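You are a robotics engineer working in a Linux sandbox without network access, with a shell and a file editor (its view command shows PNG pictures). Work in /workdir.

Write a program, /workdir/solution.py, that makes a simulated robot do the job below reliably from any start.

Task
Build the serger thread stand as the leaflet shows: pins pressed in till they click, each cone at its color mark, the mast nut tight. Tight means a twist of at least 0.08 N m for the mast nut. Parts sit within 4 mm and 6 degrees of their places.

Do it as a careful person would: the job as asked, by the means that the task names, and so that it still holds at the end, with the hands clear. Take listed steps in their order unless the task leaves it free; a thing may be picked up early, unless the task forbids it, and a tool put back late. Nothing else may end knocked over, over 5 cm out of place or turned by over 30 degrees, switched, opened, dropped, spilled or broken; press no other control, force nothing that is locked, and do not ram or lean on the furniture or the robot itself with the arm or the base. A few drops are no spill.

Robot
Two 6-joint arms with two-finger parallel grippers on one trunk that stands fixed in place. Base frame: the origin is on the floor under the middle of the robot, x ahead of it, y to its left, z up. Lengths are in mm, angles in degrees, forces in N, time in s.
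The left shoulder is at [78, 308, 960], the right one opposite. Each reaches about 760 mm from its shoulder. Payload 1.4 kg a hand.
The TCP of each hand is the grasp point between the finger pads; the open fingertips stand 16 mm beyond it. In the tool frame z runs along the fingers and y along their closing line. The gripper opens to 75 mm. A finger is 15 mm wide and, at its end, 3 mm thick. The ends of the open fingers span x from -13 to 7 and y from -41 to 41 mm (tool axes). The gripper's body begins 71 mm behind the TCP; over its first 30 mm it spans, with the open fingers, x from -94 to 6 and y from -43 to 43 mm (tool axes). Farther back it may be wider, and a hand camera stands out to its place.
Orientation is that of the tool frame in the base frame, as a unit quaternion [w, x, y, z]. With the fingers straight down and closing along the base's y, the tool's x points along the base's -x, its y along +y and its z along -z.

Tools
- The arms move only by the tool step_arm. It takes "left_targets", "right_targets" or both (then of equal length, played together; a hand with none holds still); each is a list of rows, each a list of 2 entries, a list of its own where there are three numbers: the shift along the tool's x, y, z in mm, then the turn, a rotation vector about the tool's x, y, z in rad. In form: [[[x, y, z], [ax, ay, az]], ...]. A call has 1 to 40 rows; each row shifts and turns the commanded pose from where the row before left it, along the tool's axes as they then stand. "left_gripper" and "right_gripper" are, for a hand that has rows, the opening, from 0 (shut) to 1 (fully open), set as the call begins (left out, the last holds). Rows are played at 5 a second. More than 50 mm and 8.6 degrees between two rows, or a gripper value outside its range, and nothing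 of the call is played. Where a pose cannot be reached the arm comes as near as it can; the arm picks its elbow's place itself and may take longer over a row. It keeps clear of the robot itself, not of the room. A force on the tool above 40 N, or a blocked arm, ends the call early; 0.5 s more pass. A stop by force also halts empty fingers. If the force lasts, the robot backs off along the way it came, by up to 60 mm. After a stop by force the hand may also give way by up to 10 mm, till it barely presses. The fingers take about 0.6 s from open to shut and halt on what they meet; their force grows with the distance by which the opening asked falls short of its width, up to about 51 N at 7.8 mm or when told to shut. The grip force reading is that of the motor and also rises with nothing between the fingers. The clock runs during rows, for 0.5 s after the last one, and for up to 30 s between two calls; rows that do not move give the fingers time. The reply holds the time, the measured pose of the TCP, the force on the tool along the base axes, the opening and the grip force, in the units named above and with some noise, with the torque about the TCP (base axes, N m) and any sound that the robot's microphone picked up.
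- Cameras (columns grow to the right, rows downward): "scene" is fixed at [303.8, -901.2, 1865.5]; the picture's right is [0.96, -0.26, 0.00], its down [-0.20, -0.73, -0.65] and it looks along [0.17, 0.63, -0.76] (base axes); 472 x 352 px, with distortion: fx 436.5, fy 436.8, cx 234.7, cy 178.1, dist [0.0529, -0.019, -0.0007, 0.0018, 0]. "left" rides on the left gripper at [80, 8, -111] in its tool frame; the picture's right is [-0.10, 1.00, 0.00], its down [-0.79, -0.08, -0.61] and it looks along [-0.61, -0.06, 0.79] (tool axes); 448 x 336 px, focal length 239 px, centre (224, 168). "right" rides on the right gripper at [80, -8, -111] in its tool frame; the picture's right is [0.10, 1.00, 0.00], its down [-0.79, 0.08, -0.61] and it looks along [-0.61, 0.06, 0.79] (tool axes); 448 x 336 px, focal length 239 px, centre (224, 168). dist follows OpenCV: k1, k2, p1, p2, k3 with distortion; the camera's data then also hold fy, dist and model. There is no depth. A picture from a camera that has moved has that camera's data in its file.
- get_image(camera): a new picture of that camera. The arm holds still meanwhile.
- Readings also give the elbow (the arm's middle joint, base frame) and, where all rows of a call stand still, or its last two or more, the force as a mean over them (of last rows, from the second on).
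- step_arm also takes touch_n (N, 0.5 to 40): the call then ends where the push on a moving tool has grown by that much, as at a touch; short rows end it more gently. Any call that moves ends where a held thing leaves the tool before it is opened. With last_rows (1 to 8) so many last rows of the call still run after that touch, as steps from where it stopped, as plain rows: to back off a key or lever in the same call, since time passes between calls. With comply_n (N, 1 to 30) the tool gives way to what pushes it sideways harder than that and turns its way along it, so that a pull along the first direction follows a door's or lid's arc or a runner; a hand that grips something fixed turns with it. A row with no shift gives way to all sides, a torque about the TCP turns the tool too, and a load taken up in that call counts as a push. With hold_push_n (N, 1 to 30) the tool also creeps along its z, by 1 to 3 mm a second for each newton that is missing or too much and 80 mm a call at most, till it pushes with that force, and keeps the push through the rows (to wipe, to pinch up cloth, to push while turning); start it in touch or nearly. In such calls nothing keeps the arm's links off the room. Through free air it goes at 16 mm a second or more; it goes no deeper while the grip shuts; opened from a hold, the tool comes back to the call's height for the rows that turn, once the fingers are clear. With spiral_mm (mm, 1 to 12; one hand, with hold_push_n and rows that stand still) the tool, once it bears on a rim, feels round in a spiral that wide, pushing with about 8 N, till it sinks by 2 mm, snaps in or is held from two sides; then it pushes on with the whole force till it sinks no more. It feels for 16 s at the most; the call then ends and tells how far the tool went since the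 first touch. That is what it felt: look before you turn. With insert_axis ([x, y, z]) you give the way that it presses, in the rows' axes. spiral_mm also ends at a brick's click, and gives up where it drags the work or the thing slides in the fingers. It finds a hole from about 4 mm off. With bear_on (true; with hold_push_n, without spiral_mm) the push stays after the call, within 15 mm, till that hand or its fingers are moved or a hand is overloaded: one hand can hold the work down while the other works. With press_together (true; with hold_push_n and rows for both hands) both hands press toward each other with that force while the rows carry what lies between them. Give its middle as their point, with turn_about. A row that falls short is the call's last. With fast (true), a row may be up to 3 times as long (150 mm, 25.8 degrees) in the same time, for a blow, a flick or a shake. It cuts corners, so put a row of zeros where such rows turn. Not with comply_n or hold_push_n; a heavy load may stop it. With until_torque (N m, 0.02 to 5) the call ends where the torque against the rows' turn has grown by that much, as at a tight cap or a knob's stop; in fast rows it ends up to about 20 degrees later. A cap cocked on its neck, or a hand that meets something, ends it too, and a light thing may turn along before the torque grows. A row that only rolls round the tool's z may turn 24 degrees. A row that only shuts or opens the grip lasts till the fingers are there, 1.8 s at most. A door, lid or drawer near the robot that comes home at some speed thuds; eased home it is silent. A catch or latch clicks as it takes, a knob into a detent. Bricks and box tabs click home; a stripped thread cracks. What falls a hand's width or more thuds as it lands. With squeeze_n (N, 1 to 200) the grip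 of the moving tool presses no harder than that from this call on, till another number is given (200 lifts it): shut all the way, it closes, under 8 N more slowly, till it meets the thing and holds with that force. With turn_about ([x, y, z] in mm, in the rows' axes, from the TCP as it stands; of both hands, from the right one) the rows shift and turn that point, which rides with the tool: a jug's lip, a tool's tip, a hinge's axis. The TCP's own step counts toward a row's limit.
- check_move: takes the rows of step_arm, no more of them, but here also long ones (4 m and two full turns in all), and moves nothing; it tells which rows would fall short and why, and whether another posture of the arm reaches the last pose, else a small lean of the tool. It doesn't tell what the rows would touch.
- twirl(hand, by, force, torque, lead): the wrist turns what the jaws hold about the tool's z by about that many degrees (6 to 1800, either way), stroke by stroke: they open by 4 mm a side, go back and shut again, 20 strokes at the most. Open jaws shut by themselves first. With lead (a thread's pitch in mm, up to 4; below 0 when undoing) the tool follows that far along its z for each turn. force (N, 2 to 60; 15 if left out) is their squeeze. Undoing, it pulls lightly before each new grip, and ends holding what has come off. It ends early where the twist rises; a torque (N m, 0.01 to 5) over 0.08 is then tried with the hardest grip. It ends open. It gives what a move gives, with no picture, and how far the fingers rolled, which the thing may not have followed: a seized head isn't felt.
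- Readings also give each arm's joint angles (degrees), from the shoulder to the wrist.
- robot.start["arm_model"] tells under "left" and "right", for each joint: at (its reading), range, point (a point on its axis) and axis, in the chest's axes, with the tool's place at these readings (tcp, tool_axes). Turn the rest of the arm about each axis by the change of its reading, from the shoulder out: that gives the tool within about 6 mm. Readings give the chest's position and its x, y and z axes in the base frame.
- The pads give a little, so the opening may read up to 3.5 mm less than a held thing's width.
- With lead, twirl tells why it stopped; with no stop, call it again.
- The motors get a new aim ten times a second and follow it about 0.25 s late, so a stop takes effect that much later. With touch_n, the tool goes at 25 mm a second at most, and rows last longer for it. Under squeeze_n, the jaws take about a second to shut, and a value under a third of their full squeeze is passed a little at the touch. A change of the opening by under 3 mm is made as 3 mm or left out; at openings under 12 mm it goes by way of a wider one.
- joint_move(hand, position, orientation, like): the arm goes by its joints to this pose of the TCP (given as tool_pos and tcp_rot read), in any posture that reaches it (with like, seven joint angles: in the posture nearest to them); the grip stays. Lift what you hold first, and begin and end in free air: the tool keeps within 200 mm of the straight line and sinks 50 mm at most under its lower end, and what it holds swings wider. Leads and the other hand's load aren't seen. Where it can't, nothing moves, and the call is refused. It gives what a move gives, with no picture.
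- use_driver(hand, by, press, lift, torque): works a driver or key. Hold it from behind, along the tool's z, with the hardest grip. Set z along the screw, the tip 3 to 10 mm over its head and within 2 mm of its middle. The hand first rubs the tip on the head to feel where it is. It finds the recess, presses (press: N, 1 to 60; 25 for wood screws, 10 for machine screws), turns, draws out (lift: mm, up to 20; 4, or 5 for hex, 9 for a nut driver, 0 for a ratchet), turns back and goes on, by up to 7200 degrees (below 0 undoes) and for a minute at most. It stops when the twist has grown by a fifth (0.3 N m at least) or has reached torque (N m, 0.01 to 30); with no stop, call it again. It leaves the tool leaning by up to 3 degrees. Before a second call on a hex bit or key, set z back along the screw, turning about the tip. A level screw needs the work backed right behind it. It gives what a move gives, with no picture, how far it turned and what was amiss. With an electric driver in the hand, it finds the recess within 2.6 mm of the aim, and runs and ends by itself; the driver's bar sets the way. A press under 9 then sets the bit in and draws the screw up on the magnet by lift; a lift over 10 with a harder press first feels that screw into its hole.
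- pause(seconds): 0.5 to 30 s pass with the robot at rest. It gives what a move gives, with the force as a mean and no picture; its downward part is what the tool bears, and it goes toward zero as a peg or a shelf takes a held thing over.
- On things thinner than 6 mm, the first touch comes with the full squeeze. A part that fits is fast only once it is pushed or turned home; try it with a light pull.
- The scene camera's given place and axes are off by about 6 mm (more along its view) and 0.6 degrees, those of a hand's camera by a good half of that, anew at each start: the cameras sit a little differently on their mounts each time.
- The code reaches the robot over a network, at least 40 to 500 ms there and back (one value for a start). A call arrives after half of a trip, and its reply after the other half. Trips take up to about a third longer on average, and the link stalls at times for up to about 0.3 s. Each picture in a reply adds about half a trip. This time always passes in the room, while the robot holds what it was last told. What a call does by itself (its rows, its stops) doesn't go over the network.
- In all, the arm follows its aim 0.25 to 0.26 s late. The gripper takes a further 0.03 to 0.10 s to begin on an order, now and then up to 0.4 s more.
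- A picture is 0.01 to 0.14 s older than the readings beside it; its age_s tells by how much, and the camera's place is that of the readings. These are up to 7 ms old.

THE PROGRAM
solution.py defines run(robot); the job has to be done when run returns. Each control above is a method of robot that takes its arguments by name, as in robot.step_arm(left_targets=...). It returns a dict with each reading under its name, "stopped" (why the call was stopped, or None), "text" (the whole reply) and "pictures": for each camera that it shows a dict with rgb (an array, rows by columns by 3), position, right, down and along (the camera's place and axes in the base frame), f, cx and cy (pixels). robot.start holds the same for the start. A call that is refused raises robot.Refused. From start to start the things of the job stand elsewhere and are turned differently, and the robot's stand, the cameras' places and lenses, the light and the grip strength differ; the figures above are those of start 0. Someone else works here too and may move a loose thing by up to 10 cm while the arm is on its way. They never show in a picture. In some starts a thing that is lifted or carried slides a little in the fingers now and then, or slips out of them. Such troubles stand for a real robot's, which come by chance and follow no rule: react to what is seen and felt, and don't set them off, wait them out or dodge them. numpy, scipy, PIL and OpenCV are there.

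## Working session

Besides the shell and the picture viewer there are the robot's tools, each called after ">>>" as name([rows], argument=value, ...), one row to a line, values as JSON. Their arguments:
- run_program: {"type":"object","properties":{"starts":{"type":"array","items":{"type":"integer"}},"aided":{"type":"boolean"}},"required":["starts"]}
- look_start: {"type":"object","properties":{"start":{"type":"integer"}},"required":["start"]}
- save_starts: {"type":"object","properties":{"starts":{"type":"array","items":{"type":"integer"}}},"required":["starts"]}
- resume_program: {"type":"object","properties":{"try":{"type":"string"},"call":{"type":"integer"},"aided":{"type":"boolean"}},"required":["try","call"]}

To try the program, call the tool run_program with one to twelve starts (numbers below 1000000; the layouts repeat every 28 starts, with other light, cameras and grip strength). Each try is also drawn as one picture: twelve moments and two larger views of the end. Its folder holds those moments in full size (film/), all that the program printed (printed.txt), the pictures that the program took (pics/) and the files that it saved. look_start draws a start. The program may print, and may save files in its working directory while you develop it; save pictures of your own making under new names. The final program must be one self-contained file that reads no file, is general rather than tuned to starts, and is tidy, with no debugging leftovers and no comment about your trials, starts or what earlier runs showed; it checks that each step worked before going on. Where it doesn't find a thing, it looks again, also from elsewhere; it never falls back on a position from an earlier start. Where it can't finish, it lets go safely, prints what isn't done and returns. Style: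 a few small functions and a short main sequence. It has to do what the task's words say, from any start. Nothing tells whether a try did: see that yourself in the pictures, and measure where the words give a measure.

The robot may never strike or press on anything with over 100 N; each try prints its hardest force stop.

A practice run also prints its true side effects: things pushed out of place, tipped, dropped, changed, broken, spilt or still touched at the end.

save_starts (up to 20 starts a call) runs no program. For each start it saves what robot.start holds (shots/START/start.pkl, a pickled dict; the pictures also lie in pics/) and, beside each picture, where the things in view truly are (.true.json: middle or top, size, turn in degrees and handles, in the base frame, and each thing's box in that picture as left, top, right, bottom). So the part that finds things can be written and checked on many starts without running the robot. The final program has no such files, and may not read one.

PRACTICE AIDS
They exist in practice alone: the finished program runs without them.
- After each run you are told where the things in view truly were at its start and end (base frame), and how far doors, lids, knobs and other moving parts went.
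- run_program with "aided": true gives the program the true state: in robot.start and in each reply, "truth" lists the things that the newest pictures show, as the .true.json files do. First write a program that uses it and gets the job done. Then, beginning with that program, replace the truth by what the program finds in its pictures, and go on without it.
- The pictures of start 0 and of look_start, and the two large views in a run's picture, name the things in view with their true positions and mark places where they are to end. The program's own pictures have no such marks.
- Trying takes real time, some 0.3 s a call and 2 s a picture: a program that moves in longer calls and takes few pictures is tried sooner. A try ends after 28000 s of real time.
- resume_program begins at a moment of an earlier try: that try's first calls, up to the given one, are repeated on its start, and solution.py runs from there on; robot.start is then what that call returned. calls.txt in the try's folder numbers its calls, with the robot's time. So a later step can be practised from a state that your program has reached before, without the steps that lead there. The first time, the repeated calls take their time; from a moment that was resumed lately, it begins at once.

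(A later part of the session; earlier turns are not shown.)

View /workdir/v/a.png

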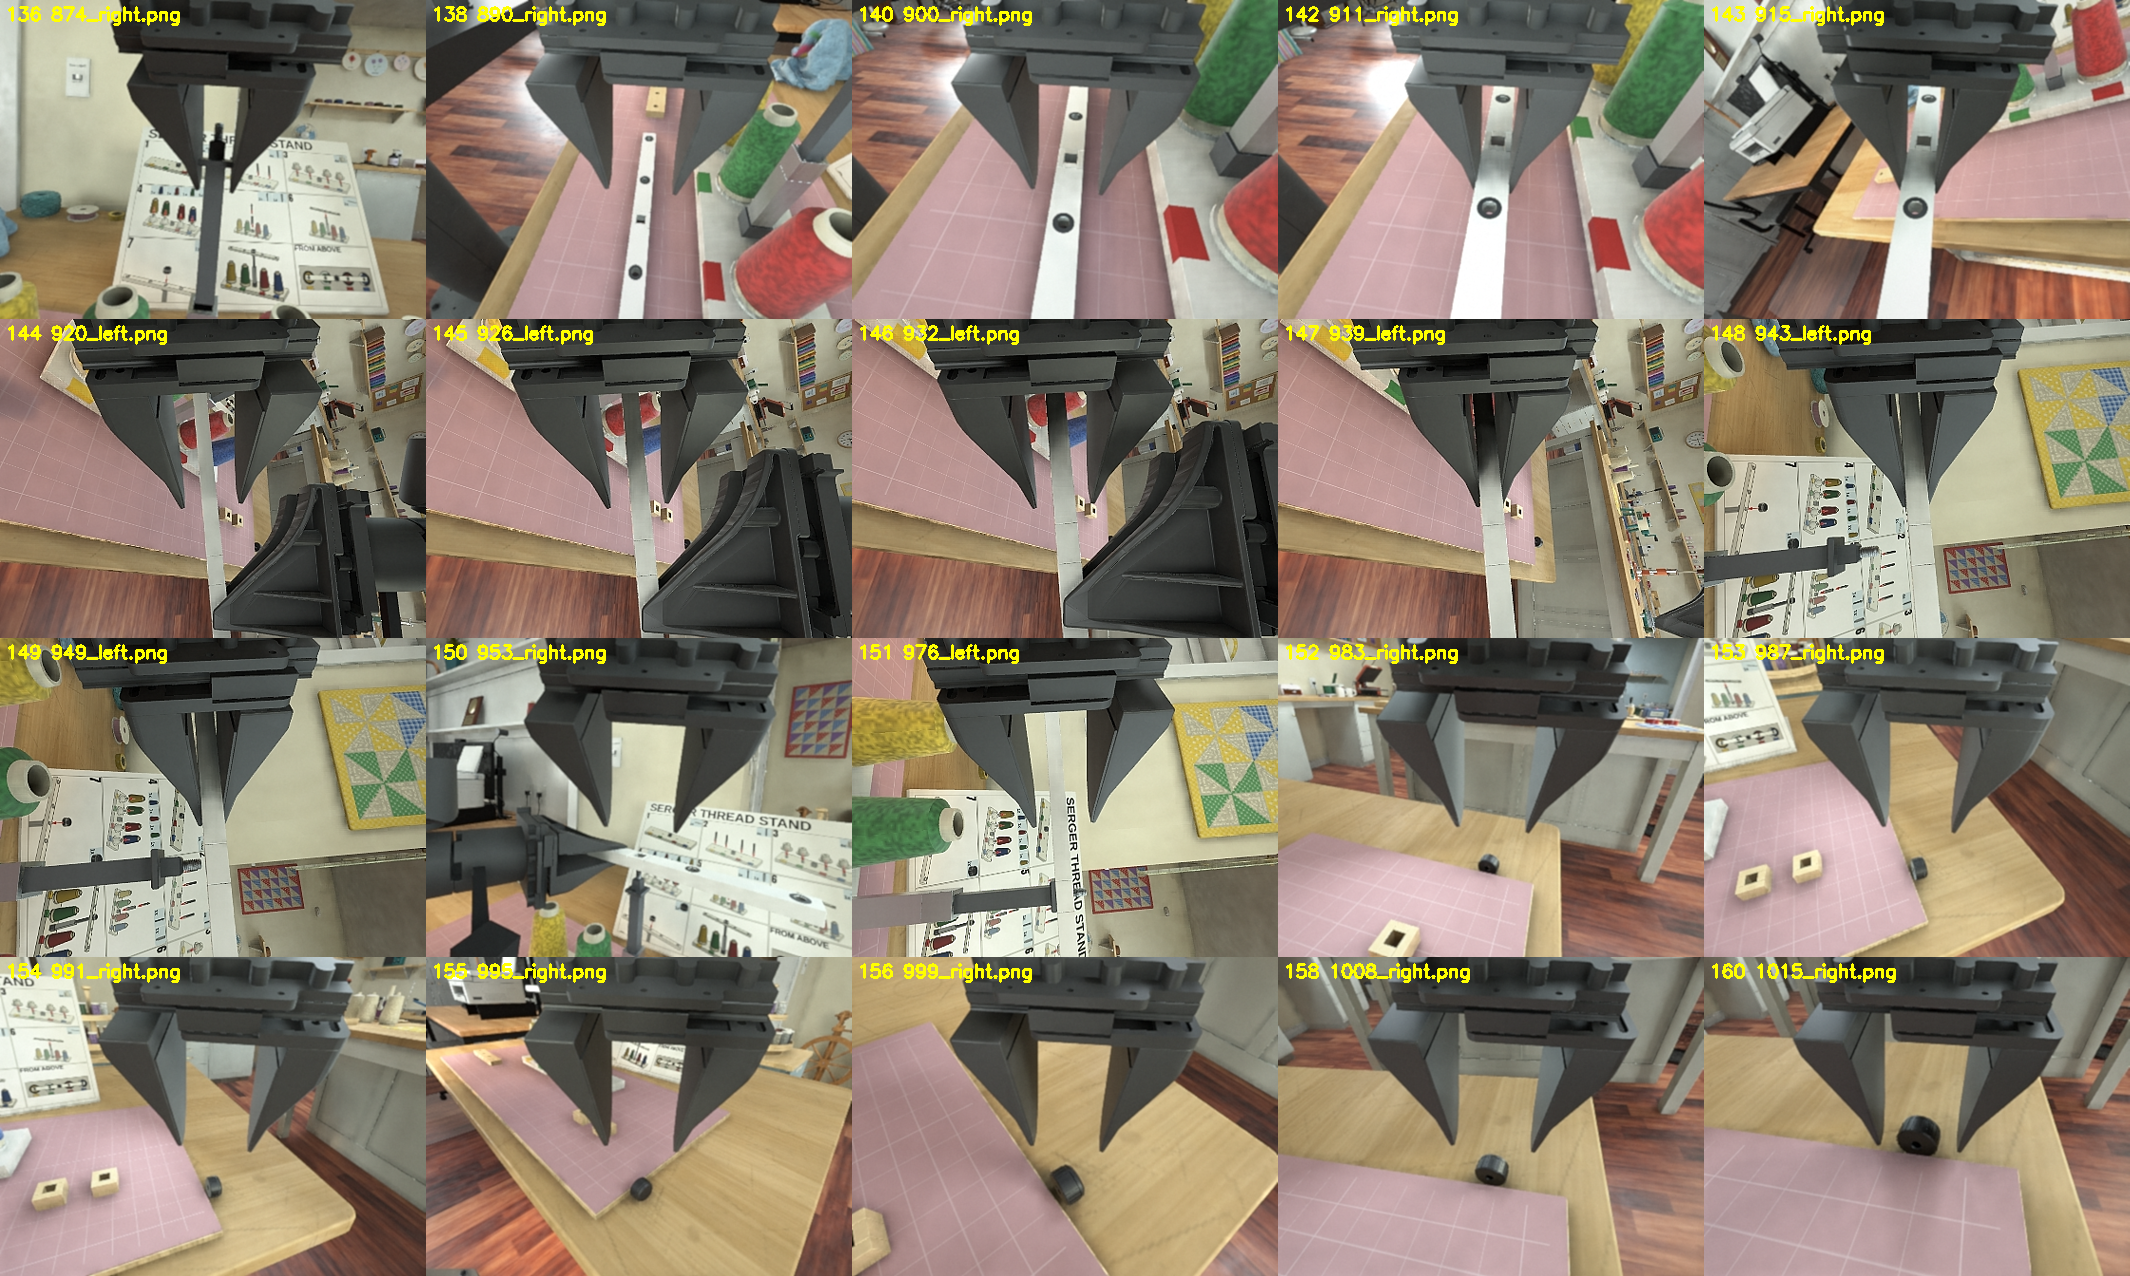

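View /workdir/v/b.png

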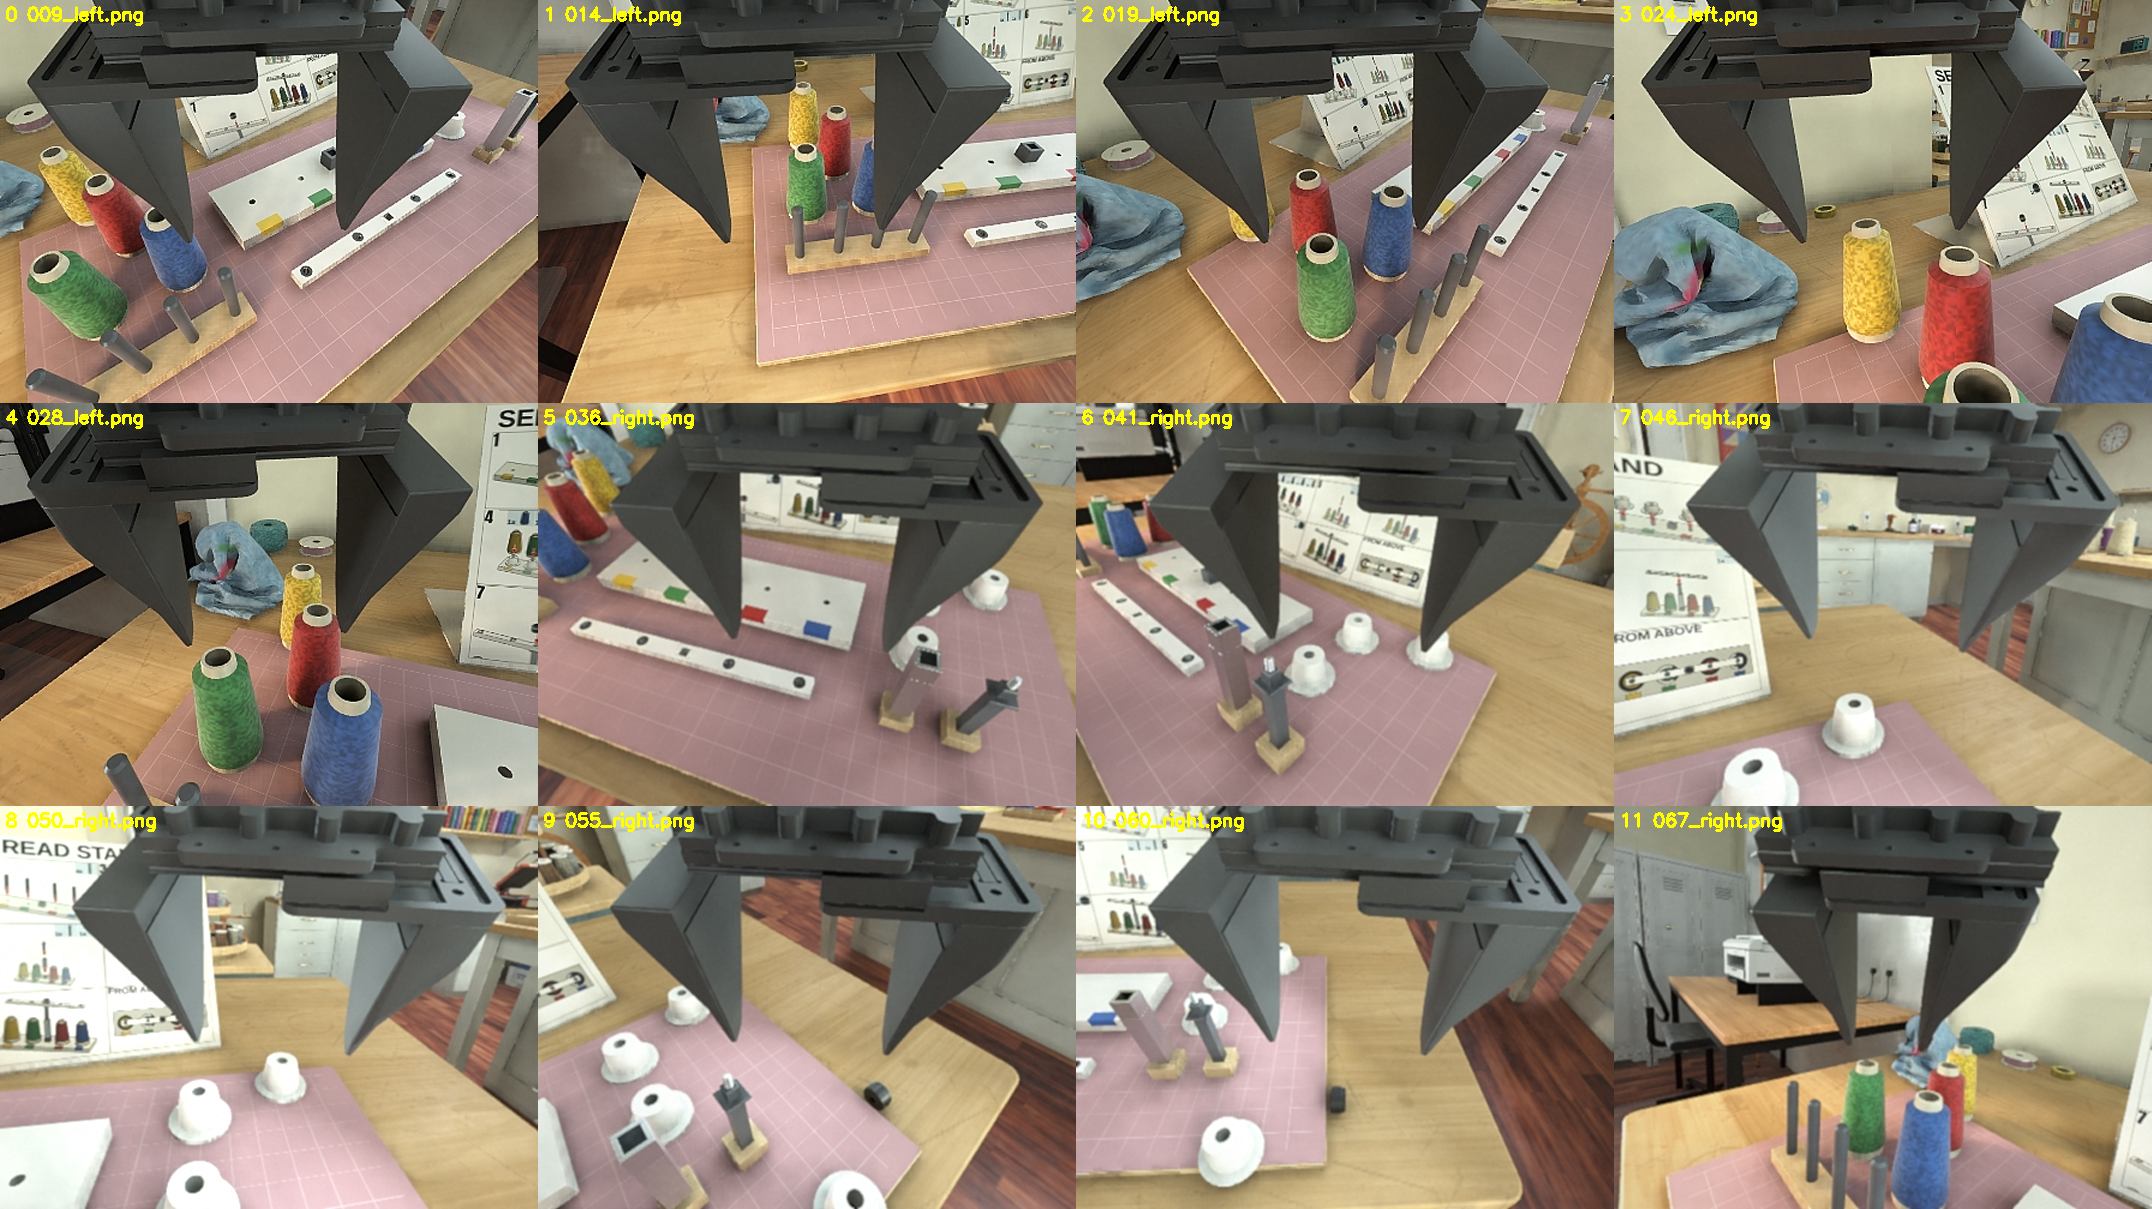

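```bash
cd /workdir; sed -n 1395,1714p solution.py
```

```text
    return world, shots


def view(arm, target, swing=0, tilt=0, distance=330, floor=150):
    """Looks at the target, past the other hand, with this one swung round it and tilted by about so many degrees."""
    turns, tilts, far = arm.world.random.uniform((-80, -15, .7), (80, 55, 1.5), (2000, 3)).T
    x, y, _ = target - (arm.parent.pose @ arm.root)[:3, 3]
    cameras = turn('z', np.degrees(np.arctan2(y, x)) + turns) @ turn('y', -tilts) @ DOWN @ arm.camera.local
    cameras[:, :3, 3] = target - distance * far[:, None] * (cameras[:, :3, :3] @ (0, -.3, .95))
    tools = cameras @ inv(arm.camera.local)
    q, room = arm.rough(tools)
    costs = abs(turns - swing) / 50 + abs(tilts - tilt) / 50 + 3 * abs(far - 1) + (10 - room).clip(0) / 5
    costs += 2 * covered(target, cameras[:, :3, 3], [arm.other])
    for k in np.argsort(np.where((room > 4) & (tools[:, 2, 3] > floor), costs, np.inf))[:60]:
        if room[k] > 4 and clearance(arm.outline(q[k], arm.opening)[0], arm.obstacles()) > 29:
            with contextlib.suppress(Trouble):
                arm.travel(tools[k])
                shot = look(arm)
                return None if shot.pose is None else shot


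CELL, STOREY = 5, 7  # the search's steps across the table and upward
CELLS = np.stack(np.meshgrid(np.arange(-195, 400, CELL), np.arange(-545, 560, CELL), indexing='ij'), -1)


def top_at(x, y):
    """The height of the table, the mat or the base."""
    return np.select([(abs(x - ROW) < 50) & (abs(y) < 180), (abs(x) < MAT[0]) & (abs(y) < MAT[1])], [DECK, 0], TABLE)


@functools.lru_cache(None)
def postures(kind):
    """Each way in which a part can rest on a top: its poses by heading, with points inside it and around it."""
    shape, random = Shape(SHAPES[kind]), np.random.default_rng(0)
    hull = Solid(np.vstack([s.corners for s in shape.solids]) - shape.middle, 500)
    points = random.uniform(shape.low - 14, shape.high + 14, (5000, 3))
    depth, found = np.min([s.distance(points) for s in shape.solids], axis=0), []
    for ray in (0, 0, -1), (1, 0, 0), (0, 0, 1):
        *normal, drop = hull.planes[(hull.planes[:, :3] @ ray / -hull.planes[:, 3]).argmax()]
        axis = unit(np.cross(normal, (0, 0, -1)) + (1e-6, 0, 0))
        pose = twist(np.r_[0, 0, -drop, axis * np.arccos(-normal[2])]) @ shift(*-shape.middle)
        step = np.clip(450 / norm(apply(pose, shape.edges[:, :3])[:, :2], axis=1).max(), 0, 30)
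        around = points[(depth > 7) & (depth < 14) & (apply(pose, points)[:, 2] > 2)]
        headings = np.arange(0, GRIPS[kind][0] if ray[2] else 360, step)
        found.append((turn('z', headings) @ pose, points[depth < -2.5][:40], around[:40]))
    return found


def colour_space(part, shots, storeys):
    """For places above the top: the share of the pictures that show the part's colour there."""
    world, heights = part.world, np.arange(storeys)[:, None, None] * STOREY + top_at(*CELLS.T).T
    points = np.c_[np.tile(CELLS.reshape(-1, 2), (storeys, 1)), heights.ravel()]
    seen = [apply(inv(shot.pose), points) for shot in shots]
    inside = np.array([(abs(pixels(p) - CENTRE) < CENTRE).all(1) & (p[:, 2] > 0) for p in seen])
    hits = inside * np.array([sample(shot.colours, part.layer, pixels(p)) for shot, p in zip(shots, seen)])
    some = np.flatnonzero(hits.any(0))
    bodies = [b for b in world.present() if b.kind != 'hand']
    for k, shot in enumerate(shots):
        eye, ahead = shot.pose[:3, 3], some[inside[k, some]]
        inside[k, ahead] = ~covered(eye, points[ahead], bodies + shot.hands)
        ahead = np.flatnonzero(hits[k] * inside[k])
        inside[k, ahead] = ~covered(eye, 3 * points[ahead] - 2 * eye, [b for b in bodies if b.colour == part.colour])
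    return ((hits * inside).sum(0) / (inside.sum(0) + .3)).reshape(heights.shape).astype(np.float32)


def guesses(part, shots, near):
    """For each posture, the poses at which the part would fill a patch of its colour best, either way round."""
    storeys = int(max(part.high[2], 2 * part.high[0]) + 18) // STOREY
    space = np.pad(colour_space(part, shots, storeys), ((0, 2), (40, 40), (40, 40)))
    for poses, inside, around in postures(part.kind):
        scores = np.zeros((len(poses), *CELLS.shape[:2]), np.float32)
        for score, pose in zip(scores, poses):
            for points, weight in (inside, 1), (around, -.6):
                for i, j, k in (apply(pose, points) / (CELL, CELL, STOREY) + (40.5, 40.5, .5)).astype(int):
                    score += space[k, i:i + score.shape[0], j:j + score.shape[1]] * np.float32(weight / len(points))
        best = scores.max(0) * ((CELLS[..., 0] < 235) | (CELLS[..., 1] > 190))
        best *= 1 if near is None else norm(CELLS - near[:2], axis=2) < 150
        for _ in range(3):
            i, j = np.unravel_index(best.argmax(), best.shape)
            for way in (0, 180)[:1 + (abs(poses[0, 2, 2]) < .9)] if best[i, j] > .25 else ():
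                yield shift(*CELLS[i, j], top_at(*CELLS[i, j])) @ turn('z', way) @ poses[scores[:, i, j].argmax()]
            best[norm(CELLS - CELLS[i, j], axis=2) < 35] = 0


def sight(part, shot):
    """What a picture would show of a part. Edges within its silhouette count less."""
    T, others = inv(shot.pose) @ part.pose, [b for b in part.world.present() if b.kind != 'hand'] + shot.hands
    points, normals, weights, layers = part.world.visible(shot.pose, part, others)
    beside = 2 * (apply(T, points) + np.c_[normals, 0 * weights] * 2)
    inner = covered(shot.pose[:3, 3], apply(shot.pose, beside), [part])
    return shot, T, points, normals, weights * np.where(inner, .3, 1), layers


def things(part):
    return [b for b in part.world.present() if b is not part and b.kind not in ('mat', 'ground', 'leaflet', 'hand')]


def lies_level(part, pose):
    """Whether a part at this pose is free on a level top. On a step or against something it can be tilted."""
    balls = carried(shift(z=6) @ pose, part.balls())
    return np.ptp(top_at(*(balls[:, :2] * [[[1.02]], [[.98]]]).T)) == 0 and clearance(balls, things(part)) > 2


def refine(part, pose, shots, nested):
    """Fits a guessed pose to the pictures that show the most of it; returns its score and the pose.
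    Unless it is nested in its seat, a part overlaps nothing."""
    turns = 900 / norm(part.high - part.low)
    doubt = spread((6, 6, .4), (.5, .5, turns)) if lies_level(part, pose) else spread((6, 6, 5), turns)
    for size in 1, .7, .5, .3:
        part.local = pose
        sights = sorted([sight(part, shot) for shot in shots], key=lambda s: -s[4].sum())[:4]
        sights = [s for s in sights if s[4].sum() > 5]
        if not sights:
            return 0, pose
        A = adjoint(inv(pose) @ shift(*apply(pose, [part.middle])[0]))
        step, score = part.world.climb(A @ doubt @ A.T * size ** 2, sights, 200)
        pose, shots = pose @ twist(step), [s[0] for s in sights]
    score *= (1 - 8 / (8 + sum(s[4].sum() for s in sights))) * (1 if len(sights) > 1 else .55)
    solid = [b for b in part.world.present() if b.kind not in ('hand', 'leaflet')]
    overlap = 0 if nested else max(-4 - clearance(carried(pose, part.balls()), solid), 0)
    return score - .03 * (1 - pose[2, 2]) - .15 * overlap, pose


def candidates(part, shots, near=None, hints=()):
    """The scores and poses of what may be the part in these pictures, the best first."""
    part.known, before = False, part.local
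    poses = (*hints, *guesses(part, shots, near)) if shots else ()
    options = [refine(part, pose, shots, k < len(hints)) for k, pose in enumerate(poses)]
    return sorted([(.3, before), *options], key=lambda o: -o[0])


def locate(part, *where):
    """Searches the pictures for a part; returns whether it is on the map now."""
    score, pose = candidates(part, *where)[0]
    if part.kind == 'bar' and pose[2, 2] < 0:
        pose = pose @ shift(z=part.high[2]) @ turn('y', 180)
    part.put(pose, spread(1.5, 150 / norm(part.high - part.low)))
    part.known = score > (.72 if part.kind == 'nut' else .6)
    return part.known


def bore_shows(nut, shot):
    """Above 0 if a picture shows the nut's bore on the face where the map has it, below 0 if on the other one."""
    T = inv(shot.pose) @ nut.pose
    eye = inv(T)[:3, 3]
    z = nut.high[2] * (eye[2] > 0)
    disc, ring = grid(range(-3, 4), range(-3, 4), [z]), apply(turn('z', np.arange(0, 360, 30)), [(7.5, 0, z)])[:, 0]
    inner, outer = (sample(shot.rgb.mean(2)[None], 0, pixels(apply(T, points))) for points in (disc, ring))
    dark = np.clip(.7 - np.percentile(inner, 15) / (np.percentile(outer, 30) + 1), -.25, .5)
    return max(abs(unit(eye - (0, 0, z))[2]) - .35, 0) * (-dark if z else dark)


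def read_marks(world, shots):
    """The colour of the mark at each hole."""
    points, votes = grid([2], np.add.outer(HOLES, (-8, 0, 8)).ravel(), [DECK + .5]), 0
    for shot in shots:
        seen = apply(inv(shot.pose), points)
        shown = (abs(pixels(seen) - CENTRE) < CENTRE).all(1) & ~covered(shot.pose[:3, 3], points, world.present())
        votes += np.array([sample(shot.colours, list(COLOURS).index(c), pixels(seen)) * shown for c in THREADS])
    votes = votes.reshape(4, 4, 3).sum(2)
    return [THREADS[k] for k in max(itertools.permutations(range(4)), key=lambda order: votes[order, range(4)].sum())]


SPOTS = [(-70, 170, 0), (-110, 360, 0), (20, 310, -40), (220, 300, -10), (80, 330, 35),
         (-70, -150, 0), (20, -300, 40), (200, -400, -20), (130, -330, 0), (-60, -380, -30), (-110, -440, 20)]


def survey(world, vary=0):
    """Pictures of the whole table."""
    shots = []
    for x, y, swing in SPOTS + vary * world.random.normal(size=(len(SPOTS), 3)):
        arm = world.arms[int(y < 0)]
        arm.other.park()
        shots.append(view(arm, np.array([x, y, 0]), swing, vary))
    return [shot for shot in shots if shot]


def circle(part, distance, floor):
    """Pictures of a part's place from four sides."""
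    world, target = part.world, apply(part.pose, [part.middle])[0]
    arm = world.arms[int(target[1] < world.trunk.pose[1, 3])]
    arm.other.park()
    shots = [view(arm, target, swing, tilt, distance, floor) for swing, tilt in ((-60, 30), (0, 0), (0, 35), (60, 30))]
    return [shot for shot in shots if shot]


def places(part):
    """Where to look for a part: where it was last, then at the likeliest spots of ever new surveys."""
    yield part.pose
    for vary in 12, 24, 36:
        tried = []
        for _, pose in candidates(part, survey(part.world, vary)):
            if len(tried) < 3 and all(norm((pose - other)[:3, 3]) > 80 for other in tried):
                tried.append(pose)
                yield pose


def search(part, *hints):
    """Finds a part that is not on the map. The nut is then seen from close by, to tell which way up it is."""
    last = part.pose
    for place in places(part):
        part.local = place
        shots = circle(part, 300, 150)
        if locate(part, shots, place[:3, 3], (last, *hints)) and part.kind == 'nut':
            close = circle(part, 150, 35)
            locate(part, close + shots * (len(close) < 2), part.pose[:3, 3], [part.pose])
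            if sum(bore_shows(part, shot) for shot in close) < 0:
                part.local = part.pose @ shift(z=part.high[2]) @ turn('x', 180)
        if part.known:
            part.steady = norm((part.pose - last)[:3, 3]) < 5
            return
    part.local = last
    raise Trouble('cannot find the ' + part.kind)


# ---------------------------------------------------------------- the job

def take_stock(world, shots):
    """Puts the parts on the map; returns the colours of the marks."""
    racked = [('pin', shift(*xy, 2)) for xy in RACK] + [(kind, shift(*xy)) for kind, xy in BLOCKS.items()]
    world.parts += [Body(world, kind, pose, spread(.5, .5)) for kind, pose in racked]
    for part in world.parts:
        part.steady = True
    shots = shots + survey(world)
    for kind, colour in [('cone', c) for c in THREADS] + [('bar', 'white')] + [('holder', 'white')] * 4 + [('nut', 'dark')]:
        part = Body(world, kind, shift(), spread(0, 0))
        part.colour = colour
        world.parts.append(part)
        locate(part, shots)
    return read_marks(world, shots)


def get_clear(world):
    """After a trouble: notes what has left the fingers, opens the empty hands and takes both hands up."""
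    world.arms[0].call('pause', seconds=1)
    for arm in sorted(world.arms, key=lambda a: bool(a.load)):
        arm.trim = np.zeros(6)
        if arm.has_dropped():
            arm.load.put(arm.load.pose, spread(0, 0))
            arm.load.known, arm.load = False, None
        if not arm.load and clearance(arm.outline(arm.q, arm.opening)[0], world.parts) < 15:
            let_go(arm)
        poses = shift(z=np.arange(110, 0, -10)) @ arm.pose
        for pose, q, room in zip(poses, *arm.rough(poses)):
            if room > 1 and pose[2, 3] < 290 and (arm.load or arm.free(arm.q, q, (arm.q, q), 2)):
                arm.line(pose, 6)
                break


def persist(step, world, *arguments):
    """Does a step, and tries it again from a safe place if it goes wrong."""
    for _ in range(8):
        try:
            return step(world, *arguments)
        except (Trouble, ValueError) as trouble:
            print('Trouble:', trouble)
            with contextlib.suppress(Trouble):
                get_clear(world)
    raise Trouble('too many tries at one step')


def install(world, kind, host, seat, colour=None):
    """Puts a part of this kind on its seat, which is given in the host's frame, and returns it."""
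    parts = [p for p in world.parts if p.kind == kind and not p.done and colour in (None, p.colour)]
    arm = next((a for a in world.arms if a.load), None)
    if not arm:
        for part in world.parts:
            if not part.known:
                search(part, *[host.pose @ seat] * (part in parts))
    if arm or not any(sits(part, host.pose @ seat) for part in parts):
        mount(arm or bring(parts, host.pose @ seat), host, seat)
    part = next(p for p in parts if sits(p, host.pose @ seat))
    part.done = True
    return part


def fasten(world, bar):
    nut = next(p for p in world.parts if p.kind == 'nut')
    install(world, 'nut', bar, shift(z=18))
    nut.done = False
    tighten(nut, bar)
    nut.done = True


def build(world, colours):
    pins = [persist(install, world, 'pin', world.fixed[2], shift(ROW, y, DECK - 12)) for y in HOLES]
    for pin in pins:
        persist(install, world, 'holder', pin, shift(z=12))
    lying = [p.colour for p in world.parts if p.kind == 'cone' and p.pose[2, 2] < .5]
    for pin, colour in sorted(zip(pins, colours), key=lambda job: job[1] in lying):
        persist(install, world, 'cone', pin, shift(z=15.9), colour)
    mast = persist(install, world, 'mast', world.fixed[3], shift(ROW, 0, 22))
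    extension = persist(install, world, 'extension', mast, shift(z=90))
    lengthwise = turn('z', -90 * round(bearing(extension.pose) / 90))
    bar = persist(install, world, 'bar', extension, shift(z=89.8) @ lengthwise)
    world.parts[-1].known = False
    persist(fasten, world, bar)


def withdraw(world):
    """Puts down what the hands still hold and takes them away."""
    for arm in world.arms:
        with contextlib.suppress(Trouble):
            if arm.load:
                unload(arm, anyhow=True)
        with contextlib.suppress(Trouble):
            arm.park()


def run(robot):
    try:
        world, shots = map_world(robot)
    except Trouble as trouble:
        return print('Nothing is done:', trouble)
    try:
        build(world, take_stock(world, shots))
        print('The stand is built.')
    except Trouble as trouble:
        print('Gave up: %s. Not in place or not tight: %s.' % (trouble, ', '.join(p.kind for p in world.parts if not p.done)))
    withdraw(world)
```

```bash
cd /workdir; sed -n 780,1068p solution.py
```

```text
# ---------------------------------------------------------------- grasps and plans

# For each kind: the turn about its axis that leaves it the same, and where to grip it (place, width, cost).
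GRIPS = {
    'pin': (15, [(shift(z=74), 11.4, 0), (shift(z=50), 11.4, .1), (shift(z=26), 11.4, .15)]),
    'holder': (15, [(shift(z=23.5), 38.5, 0)]),
    'cone': (15, [(shift(z=72), 46, 0), (shift(z=38), 52, .1), (shift(z=16), 55, .2), (shift(z=7), 55, .25)]
             + [(shift(23.3, 0, 6) @ turn('z', way), 11, .3) for way in (90, -90)]),
    'mast': (90, [(shift(z=z), 18.6, cost) for z, cost in ((97, .03), (80, 0), (45, .1))]),
    'extension': (90, [(shift(z=82), 19.4, 0), (shift(z=40), 11.8, .1), (shift(z=15), 11.8, .15)]),
    'bar': (180, [(shift(0, y, 6) @ way, width, abs(y) / 600 + (width < 20) / 8) for y in (-97, -32, 32, 97)
                  for way, width in ((turn('z', 90), 20.2), (turn('x', 90), 12), (turn('x', -90), 12))]),
    'nut': (15, [(shift(z=10), 27, 0)]),
}
HOLLOW = lathe((21.2, -20), (21.2, 0), (17, 34))  # the inside of a cone's foot, which takes a finger
SPARE = 22  # by how much the fingers open wider than a part
Grasp = namedtuple('Grasp', 'arm tool width')
Plan = namedtuple('Plan', 'score first second meeting')


def spins(kind):
    return turn('z', np.arange(0, 360, GRIPS[kind][0]))


@functools.lru_cache(None)
def grasps(kind):
    """All tool poses in a part's frame (spin, variant), and each variant's width and cost."""
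    table, part = [], Shape(SHAPES[kind])
    for (place, width, cost), back in itertools.product(GRIPS[kind][1], (0, 6, 11)):
        tools = place @ turn('y', np.arange(0, 360, 6)) @ shift(z=-back)
        balls = carried(tools, np.vstack([hand_balls(width + 2, 0), (70, 0, -98, 40)]))
        free = (part.gaps(balls[..., None, :]) > 0) | (HOLLOW.distance(balls[..., :3]) < -balls[..., 3]) & (kind == 'cone')
        table += [(tool, width, cost + back / 80) for tool in tools[free.all(-1)]]
    tools, widths, costs = map(np.array, zip(*table))
    return spins(kind)[:, None] @ tools, widths, costs


def rate(arm, tools, widths, rise, part, force=0):
    """How well an arm can work at these tool poses, come to them, rise and press: up to 1; below 0 it can't."""
    q, room = arm.rough(np.array([tools, tools @ shift(z=-45), shift(z=rise) @ tools]))
    room, score = room.min(0), np.full(tools.shape[:-2], -1.)
    obstacles = [b for b in arm.obstacles(part, arm.other) if b.kind != 'leaflet']
    for width in np.unique(widths):
        some = (room > 2) & (widths == width)
        if some.any():
            gap = clearance(arm.outline(q[:, some], min(width + SPARE, 75))[0], obstacles).min(0)
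            score[some] = np.where(gap > 1, np.minimum(room[some] / 12, 1) * np.minimum(.5 + gap / 14, 1), -1)
    across = (-arm.side * apply(inv(arm.parent.pose), tools[..., None, :3, 3])[..., 0, 1]).clip(0)
    ease = 1 - .0015 * abs(q[0, ..., 4:]).sum(-1) - across / 2000 - .15 * (1 + tools[..., 2, 2])
    if force:
        ease *= np.minimum(strength(arm, q[0], tools[..., None, :3, 3]) / force, 1) ** 2
    return np.where(score > 0, score * ease, -1)


def strength(arm, q, point):
    """The downward force that the wrist can keep up without being taken for blocked."""
    torques = arm.levers(q, point)
    spare = np.where(torques > 0, LIMITS[1] - q, q - LIMITS[0]) / GIVE
    return (np.minimum(spare, 3.7) / (abs(torques) + 1e-6))[..., 3:].min(-1)


def ratings(part, pose, rise, force=0):
    """For both arms: the score of every grasp of the part at this pose. Those like one that has failed count less."""
    tools, widths, costs = grasps(part.kind)
    tools, merit = pose @ tools, 1 - costs
    for miss in part.misses:
        merit = merit * np.where((abs(tools - miss) < (.35, .35, .35, 35)).all((-1, -2)), .6, 1)
    return [rate(arm, tools, widths, rise, part, force) * merit for arm in part.world.arms]


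def plan_direct(part, here, there):
    tools, widths, _ = grasps(part.kind)
    for arm, a, b in zip(part.world.arms, here, there):
        scores = a.clip(0) * b.max(0).clip(0)
        spin, k = np.unravel_index(scores.argmax(), scores.shape)
        yield Plan(np.sqrt(scores.max()), Grasp(arm, tools[spin, k], widths[k]), None, None)


def meeting(first, second, part):
    """A pose in the air at which both hands reach their grasps of the part, and how well they do."""
    world = part.world
    poses = shift(*world.random.uniform((280, -100, 930), (480, 100, 1100), (1200, 3)).T)
    poses[:, :3, :3] = Rotation.from_quat(world.random.normal(size=(1200, 4))).as_matrix()
    poses = world.trunk.pose @ poses @ shift(*-part.middle)
    reached = [g.arm.rough(np.array([poses @ g.tool, poses @ g.tool @ shift(z=-60)])) for g in (first, second)]
    score = np.min([room.min(0) for _, room in reached], axis=0).clip(None, 25) / 25 - poses[:, 2, 3] / 2000
    for k in np.argsort(-score)[:8]:
        balls = np.vstack([g.arm.outline(q[0, k], 75)[0] for g, (q, _) in zip((first, second), reached)])
        if clearance(np.vstack([balls, carried(poses[k], part.balls())]), first.arm.obstacles(part, second.arm)) > 19:
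            return score[k], poses[k]
    return -1, None


def plan_handover(part, here, there):
    tools, widths, _ = grasps(part.kind)
    random, openings = part.world.random, np.linspace(widths.min(), min(widths.max() + SPARE, 75), 3)
    swept = Shape([solid for opening in openings for solid in hand(opening)])
    for giver, a, b in zip(part.world.arms, here, there[::-1]):
        if min(a.max(), b.max()) <= 0:
            continue
        i, j = (random.choice(np.flatnonzero(s.max(0) > 0), 2500) for s in (a, b))
        firsts, seconds = tools[a.argmax(0)[i], i], tools[random.integers(len(tools), size=2500), j]
        apart = shift(z=np.array([[0], [0], [45]])) @ inv(firsts) @ seconds @ shift(z=np.array([[0], [-45], [0]]))
        gap = swept.gaps(carried(apart, np.vstack([hand_balls(w, -giver.side) for w in openings]))).min(0)
        scores = np.sqrt(a.max(0)[i] * b.max(0)[j]) * np.minimum(.3 + gap / 15, 1) * (gap > 1)
        for k in np.argsort(-scores)[:30]:
            if scores[k] > 0:
                first, second = Grasp(giver, firsts[k], widths[i[k]]), Grasp(giver.other, seconds[k], widths[j[k]])
                ease, pose = meeting(first, second, part)
                yield Plan(.7 * scores[k] * min(ease + .3, 1), first, second, pose)


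def plan(part, here, there, enough=.45):
    """The best way to take a part from one place to another, with one hand or from hand to hand."""
    best = max(plan_direct(part, here, there), key=lambda p: p.score)
    if best.score < enough:
        best = max([best, *plan_handover(part, here, there)], key=lambda p: p.score)
    return best


def rests(part, heading=None):
    """Free places on the mat, between the arms, where a part can be put down: with a heading, on its side."""
    middle, spots = part.world.trunk.pose[:2, 3] + (400, 0), grid(np.arange(-140, 141, 10), np.arange(-380, 381, 20))
    lying = heading is not None or part.kind in ('pin', 'mast', 'extension')
    poses = shift(*spots.T) @ turn('z', 90 * (lying and part.kind != 'bar') + (heading or 0)) @ postures(part.kind)[lying][0][0]
    gaps = clearance(carried(poses, part.balls() + (0, 0, 0, 20)), things(part))
    costs = np.where(gaps > -5, norm(spots - middle, axis=1) - 5 * gaps, np.inf)
    for _ in range(6):
        k = costs.argmin()
        if costs[k] < np.inf:
            yield poses[k]
        costs[norm(spots - spots[k], axis=1) < 70] = np.inf


def plan_relay(part, here, there):
    """The best place to put a part down on its way, and the plan to get it there."""
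    options = [(0, None, None)]
    for rest in rests(part):
        middle = ratings(part, rest, 30)
        second = plan(part, middle, there)
        if second.score > options[-1][0]:
            first = plan(part, here, middle)
            options = sorted(options + [(min(first.score, second.score), first, rest)], key=lambda o: o[0])
        if options[-1][0] > .5:
            break
    return options[-1]


# ---------------------------------------------------------------- handling

# How a part goes on: how far above its seat it meets its mate, the sink that proves that it is in, the force
# for feeling that, the greatest force for pressing it home, and by how many degrees it is turned to and fro.
Fit = namedtuple('Fit', 'rim sink probe press yaw')
FITS = {'pin': Fit(12, 2.5, 7, 34, 0), 'holder': Fit(80, 8, 2, 4, 0), 'cone': Fit(76, 8, 2, 5, 0),
        'mast': Fit(22, 7, 4, 12, 2), 'extension': Fit(20, 7, 4, 12, 2), 'bar': Fit(22, 7, 2, 8, 3),
        'nut': Fit(4, 2, 2, 3, 8)}


def slide(part, anyhow):
    """How a held part may have moved: downward between the pads and about their closing line, or anyhow."""
    down = np.r_[part.parent.pose[2, :3] * (1, 0, 1), 0, 0, 0]
    doubt = spread((6, .5, 6), (1, 7, 1)) if anyhow else spread(.1, (.1, 1.5, .1)) + np.outer(down, down) * 1.5 ** 2
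    A = adjoint(inv(part.local))
    return A @ doubt @ A.T


def look(arm, *loose):
    """Takes a picture and updates the map, with these parts and the held ones free to have moved."""
    world, shot = arm.world, arm.snap()
    held = [a.load for a in world.arms if a.load]
    for part in set(loose) & set(world.parts) - set(held):
        part.loosen(spread(.3, .4))
    for anyhow in False, True:
        for part in held:
            part.loosen(slide(part, anyhow))
        arm.take_in(shot, dict.fromkeys([*held, *loose]))
        if not any(part.seen > 15 and part.match < .45 for part in held):
            break
    return shot


def colour_shown(part, shot):
    """The share of a part's outline along which the picture has the part's colour."""
    points, normals, weights, layers = part.world.visible(shot.pose, part)
    return weights @ sample(shot.colours, layers, pixels(apply(inv(shot.pose) @ part.pose, points)) - 3 * normals) / weights.sum()


def watch(arm, part, *loose):
    """Looks at a part and its neighbours. Those that are no longer where they were are taken off the map."""
    shot = look(arm, *loose, part)
    if shot.pose is None:
        raise Trouble('cannot make out the scene round the ' + part.kind)
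    near = [p for p in arm.world.parts if p.known and not p.parent and norm((p.pose - part.pose)[:3, 3]) < 170]
    moved = [p for p in near if p.seen > 15 and p.match < .3
             and (p is part or not (p.done or p.steady) and colour_shown(p, shot) < .35)]
    for p in moved:
        p.known = False
    if moved:
        raise Trouble('the %s has moved' % moved[0].kind)


def seize(grasp, part):
    """Closes in on a part, from above and looking on the way, and grips it."""
    arm = grasp.arm
    arm.span = grasp.width
    arm.grip(arm.span + SPARE)
    part.misses.append(part.pose @ grasp.tool)
    above = shift(z=np.array([80, 60, 40])) @ part.pose @ grasp.tool @ shift(z=-55)
    q, room = arm.rough(above)
    for pose in above[(room > 2) & (clearance(arm.outline(q, 75)[0], arm.obstacles()) > 19) & (part.parent is None)][:1]:
        arm.travel(pose)
        watch(arm, part)
    arm.travel(part.pose @ grasp.tool @ shift(z=-55))
    for back in (20, 0):
        watch(arm, part)
        arm.line(part.pose @ grasp.tool @ shift(z=-back))
        arm.settle(part.pose @ grasp.tool @ shift(z=-back), 1.7)
    watch(arm, part)
    arm.settle(part.pose @ grasp.tool, 1.3)
    arm.grip(0)
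    if abs(arm.opening + 1 - grasp.width) > 4.5:
        part.known = part.parent is not None
        raise Trouble('missed the ' + part.kind)
    part.misses.pop()
    by_wall = part.kind == 'cone' and grasp.width < 20
    part.put(part.pose, spread(2.5, 4.5) if by_wall else spread(.9, 1.5), arm)
    arm.load = part


def back_off(arm):
    arm.trim = np.zeros(6)
    arm.line(arm.pose @ shift(z=-50))


def let_go(arm):
    arm.load = None
    arm.grip(max(arm.opening + 4, arm.span + SPARE))
    back_off(arm)


def fetch(part, how):
    """Picks a part up and, if the plan says so, hands it over. Returns the arm that holds it."""
    arm = how.first.arm
    arm.other.park()
    seize(how.first, part)
    arm.line(shift(z=35) @ arm.pose, 7)
    look(arm)
    if how.second:
        arm.travel(how.meeting @ inv(part.local))
        look(arm)
        seize(how.second, part)
        let_go(arm)
        arm.park()
        arm = arm.other
        look(arm)
    return arm


def suits(arm, pose, rise, force=0):
    """Of the poses that are the same for the held part: how well the best one suits the arm, and its turn."""
    part = arm.load
    scores = rate(arm, pose @ spins(part.kind) @ inv(part.local), np.full(len(spins(part.kind)), arm.opening), rise, part, force)
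    return scores.max(), spins(part.kind)[scores.argmax()]


class Mating:
    """The moves that put a held part onto or into its host."""

    def __init__(self, arm, host, seat):
        self.arm, self.part, self.host, self.fit = arm, arm.load, host, FITS[arm.load.kind]
        score, spin = suits(arm, host.pose @ seat, self.fit.rim + 10, self.fit.press)
        self.seat, self.offset, arm.clicked = seat @ spin, (0, 0), False
        if score <= 0:
            unload(arm)
            raise Trouble('cannot bring the %s to its place with this grip' % self.part.kind)

    def tool(self, height, lean=(0, 0, 0)):
        rim = self.host.pose @ self.seat @ shift(*self.offset, self.fit.rim)
        return rim @ twist(np.r_[0, 0, 0, np.radians(lean)]) @ shift(z=height - self.fit.rim) @ inv(self.part.local)

    def height(self):
        return (inv(self.host.pose @ self.seat) @ self.part.pose)[2, 3]

    def stray(self, mm, deeper=0):
        """Aims aside at random, and farther along the own camera's line of sight."""
        draws = self.arm.world.random.normal(size=3).clip(-2, 2)
        eye = (inv(self.host.pose @ self.seat) @ self.arm.camera.pose)[:2, 3]
        self.offset = draws[:2] * mm + draws[2] * deeper * unit(eye)
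```

```bash
cd /workdir; sed -n 1124,1222p solution.py; cat build.sh; ls; nproc; for d in runs/045_* runs/043* runs/044*; do stat -c '%y %n' $d/calls.txt; done; stat -c '%y %n' old/final_v2.py
```

```text
                self.push([self.height() + 3] * 5, 0)
                if catches % 4 == 0:
                    self.inspect(True)
                self.push(self.height() - np.array([2, 4]), 0)

    def press(self):
        """Presses ever harder until the part clicks or is home. A stop by force only ends that one push."""
        for force in np.r_[np.arange(10, self.fit.press, 5), [self.fit.press] * 3]:
            try:
                self.push([max(self.height() - 4, 0)] * 14, force, 1.2)
            except Trouble:
                if self.arm.has_dropped():
                    raise
            if self.arm.clicked or self.part.kind != 'pin' and self.height() < 2.5:
                return
        if self.part.kind == 'pin' or self.height() > 7:
            raise Trouble('the %s does not go home' % self.part.kind)


def put_down(arm, rest):
    part = arm.load
    score, spin = suits(arm, rest, 30)
    if score <= 0:
        raise Trouble('cannot put the %s down there' % part.kind)
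    rest = rest @ spin
    arm.travel(shift(z=30) @ rest @ inv(part.local))
    look(arm)
    arm.line(shift(z=12) @ rest @ inv(part.local))
    arm.approach(shift(z=5) @ rest @ inv(part.local), part.local[:3, 3], 1.5)
    arm.follow([shift(z=z) @ rest @ inv(part.local) for z in (3, 1, 0, -1, -2, -2)], 1, rest[:3, 3])
    part.put(rest, spread((3, 3, .5), 2))
    let_go(arm)
    watch(arm, part)


def unload(arm, anyhow=False):
    """Puts what a hand holds down on a free place: so that it rests there or, if anyhow, at last just as it is held."""
    part = arm.load
    poses = [rest for heading in (None, 0, 180, 45, -45, 135, -135, 90, -90) for rest in rests(part, heading)]
    lowest = apply(part.pose, part.edges[:, :3])[:, 2].min()
    for rest in poses + [shift(*(pose - part.pose)[:2, 3], -lowest) @ part.pose for pose in poses if anyhow]:
        if suits(arm, rest, 30)[0] > 0:
            return put_down(arm, rest)
    raise Trouble('no place to put the %s down' % part.kind)


def bring(parts, goal):
    """Gets the handiest of these parts into a hand that can take it to the goal, by way of the mat if that is better.
    A nut that may be tilted is first set down flat: its tilt can hardly be seen."""
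    fit = FITS[parts[0].kind]
    there = ratings(parts[0], goal, fit.rim + 10, fit.press)
    options = [(part, ratings(part, part.pose, 30)) for part in parts]
    part, here = max(options, key=lambda o: max(p.score for p in plan_direct(*o, there)) + .2 * np.max(o[1]))
    how = plan(part, here, there)
    merit = how.score * (part.kind != 'nut' or lies_level(part, part.pose))
    if merit < (.6 if part.kind in ('holder', 'cone') else .3):
        score, first, rest = plan_relay(part, here, there)
        if score > merit + .12:
            put_down(fetch(part, first), rest)
            how = plan(part, ratings(part, part.pose, 30), there)
    if how.score <= 0:
        raise Trouble('cannot reach the ' + part.kind)
    return fetch(part, how)


def sits(part, goal):
    """Whether a part is at its goal. A nut that is anywhere near it can only be on the stud."""
    miss = inv(goal) @ part.pose
    mm, degrees = (8, 25) if part.kind == 'nut' else (3.5, 6)
    return norm(miss[:2, 3]) < mm and -10 < miss[2, 3] < 3.5 and miss[2, 2] > np.cos(np.radians(degrees))


def plumb(part, level, rise=.3):
    """Takes a part on the mast for plumb again, within its play. It keeps its turn."""
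    sway = .2 + level / 110
    part.put(shift(ROW, 0, level) @ turn('z', bearing(part.pose)), spread((sway, sway, rise), (.9, .9, 3.5)))


def swayed(world):
    """The mast and what it carries, to be found afresh."""
    stack = [p for p in world.parts if p.done and p.kind in LEVELS]
    for part in stack:
        plumb(part, LEVELS[part.kind])
    return stack


def mount(arm, host, seat):
    """Puts the held part on its seat, lets go and sees that it sits there."""
    part, mating = arm.load, Mating(arm, host, seat)
    mating.engage()
    mating.lower()
    mating.press()
    part.put(host.pose @ mating.seat, spread(.7, .7))
    let_go(arm)
    watch(arm, part, *swayed(arm.world))
    if not sits(part, host.pose @ seat):
        raise Trouble('the %s does not sit right' % part.kind)


#!/bin/bash
cd /workdir; cat src/[a-h]_*.py "$@" > solution.py; python -m py_compile solution.py
__pycache__
ba.py
brief.py
build.sh
chk3.py
crop.py
dry.py
dry0.txt
dry1.txt
dry2.py
dry3.py
dry4.py
err.py
err2.py
errs.pkl
fba.py
fit_113_0.pkl
fit_113_1.pkl
fit_116_0.pkl
fit_118_1.pkl
fit_122_0.pkl
fit_122_1.pkl
fit_127_0.pkl
fit_127_1.pkl
fit_128_0.pkl
fit_132_0.pkl
fit_132_1.pkl
kin.py
lib.py
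m2.py
model0.py
mont.py
o1.txt
o2.txt
old
ov.py
par.json
pics
poses.pkl
r0.txt
r1.txt
rep.py
rep408.py
runs
shots
solution.py
src
start0
stats.py
sub.py
sum.sh
t1.py
t10.py
t11.py
t12.py
t13.py
t14.py
t15.py
t16.py
t17.py
t18.py
t19.py
t2.py
t20.py
t21.py
t22.py
t23.py
t24.py
t25.py
t26.py
t27.py
t28.py
t29.py
t3.py
t30.py
t31.py
t32.py
t33.py
t34.py
t35.py
t36.py
t37.py
t38.py
t39.py
t4.py
t40.py
t41.py
t42.py
t43.py
t44.py
t45.py
t46.py
t47.py
t48.py
t49.py
t5.py
t50.py
t51.py
t52.py
t6.py
t7.py
t8.py
t9.py
tools.py
v
vis.py
2
1970-01-01 00:00:00.000000000 +0000 runs/045_start408/calls.txt
1970-01-01 00:00:00.000000000 +0000 runs/045_start415/calls.txt
1970-01-01 00:00:00.000000000 +0000 runs/045_start420/calls.txt
1970-01-01 00:00:00.000000000 +0000 runs/045_start422/calls.txt
1970-01-01 00:00:00.000000000 +0000 runs/045_start425/calls.txt
1970-01-01 00:00:00.000000000 +0000 runs/045_start427/calls.txt
1970-01-01 00:00:00.000000000 +0000 runs/045_start432/calls.txt
1970-01-01 00:00:00.000000000 +0000 runs/045_start434/calls.txt
1970-01-01 00:00:00.000000000 +0000 runs/045_start436/calls.txt
1970-01-01 00:00:00.000000000 +0000 runs/045_start440/calls.txt
1970-01-01 00:00:00.000000000 +0000 runs/045_start443/calls.txt
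1970-01-01 00:00:00.000000000 +0000 runs/045_start444/calls.txt
1970-01-01 00:00:00.000000000 +0000 runs/044_start415/calls.txt
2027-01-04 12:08:50.500368565 +0000 old/final_v2.pystat: cannot statx 'runs/043*/calls.txt': No such file or directory
```

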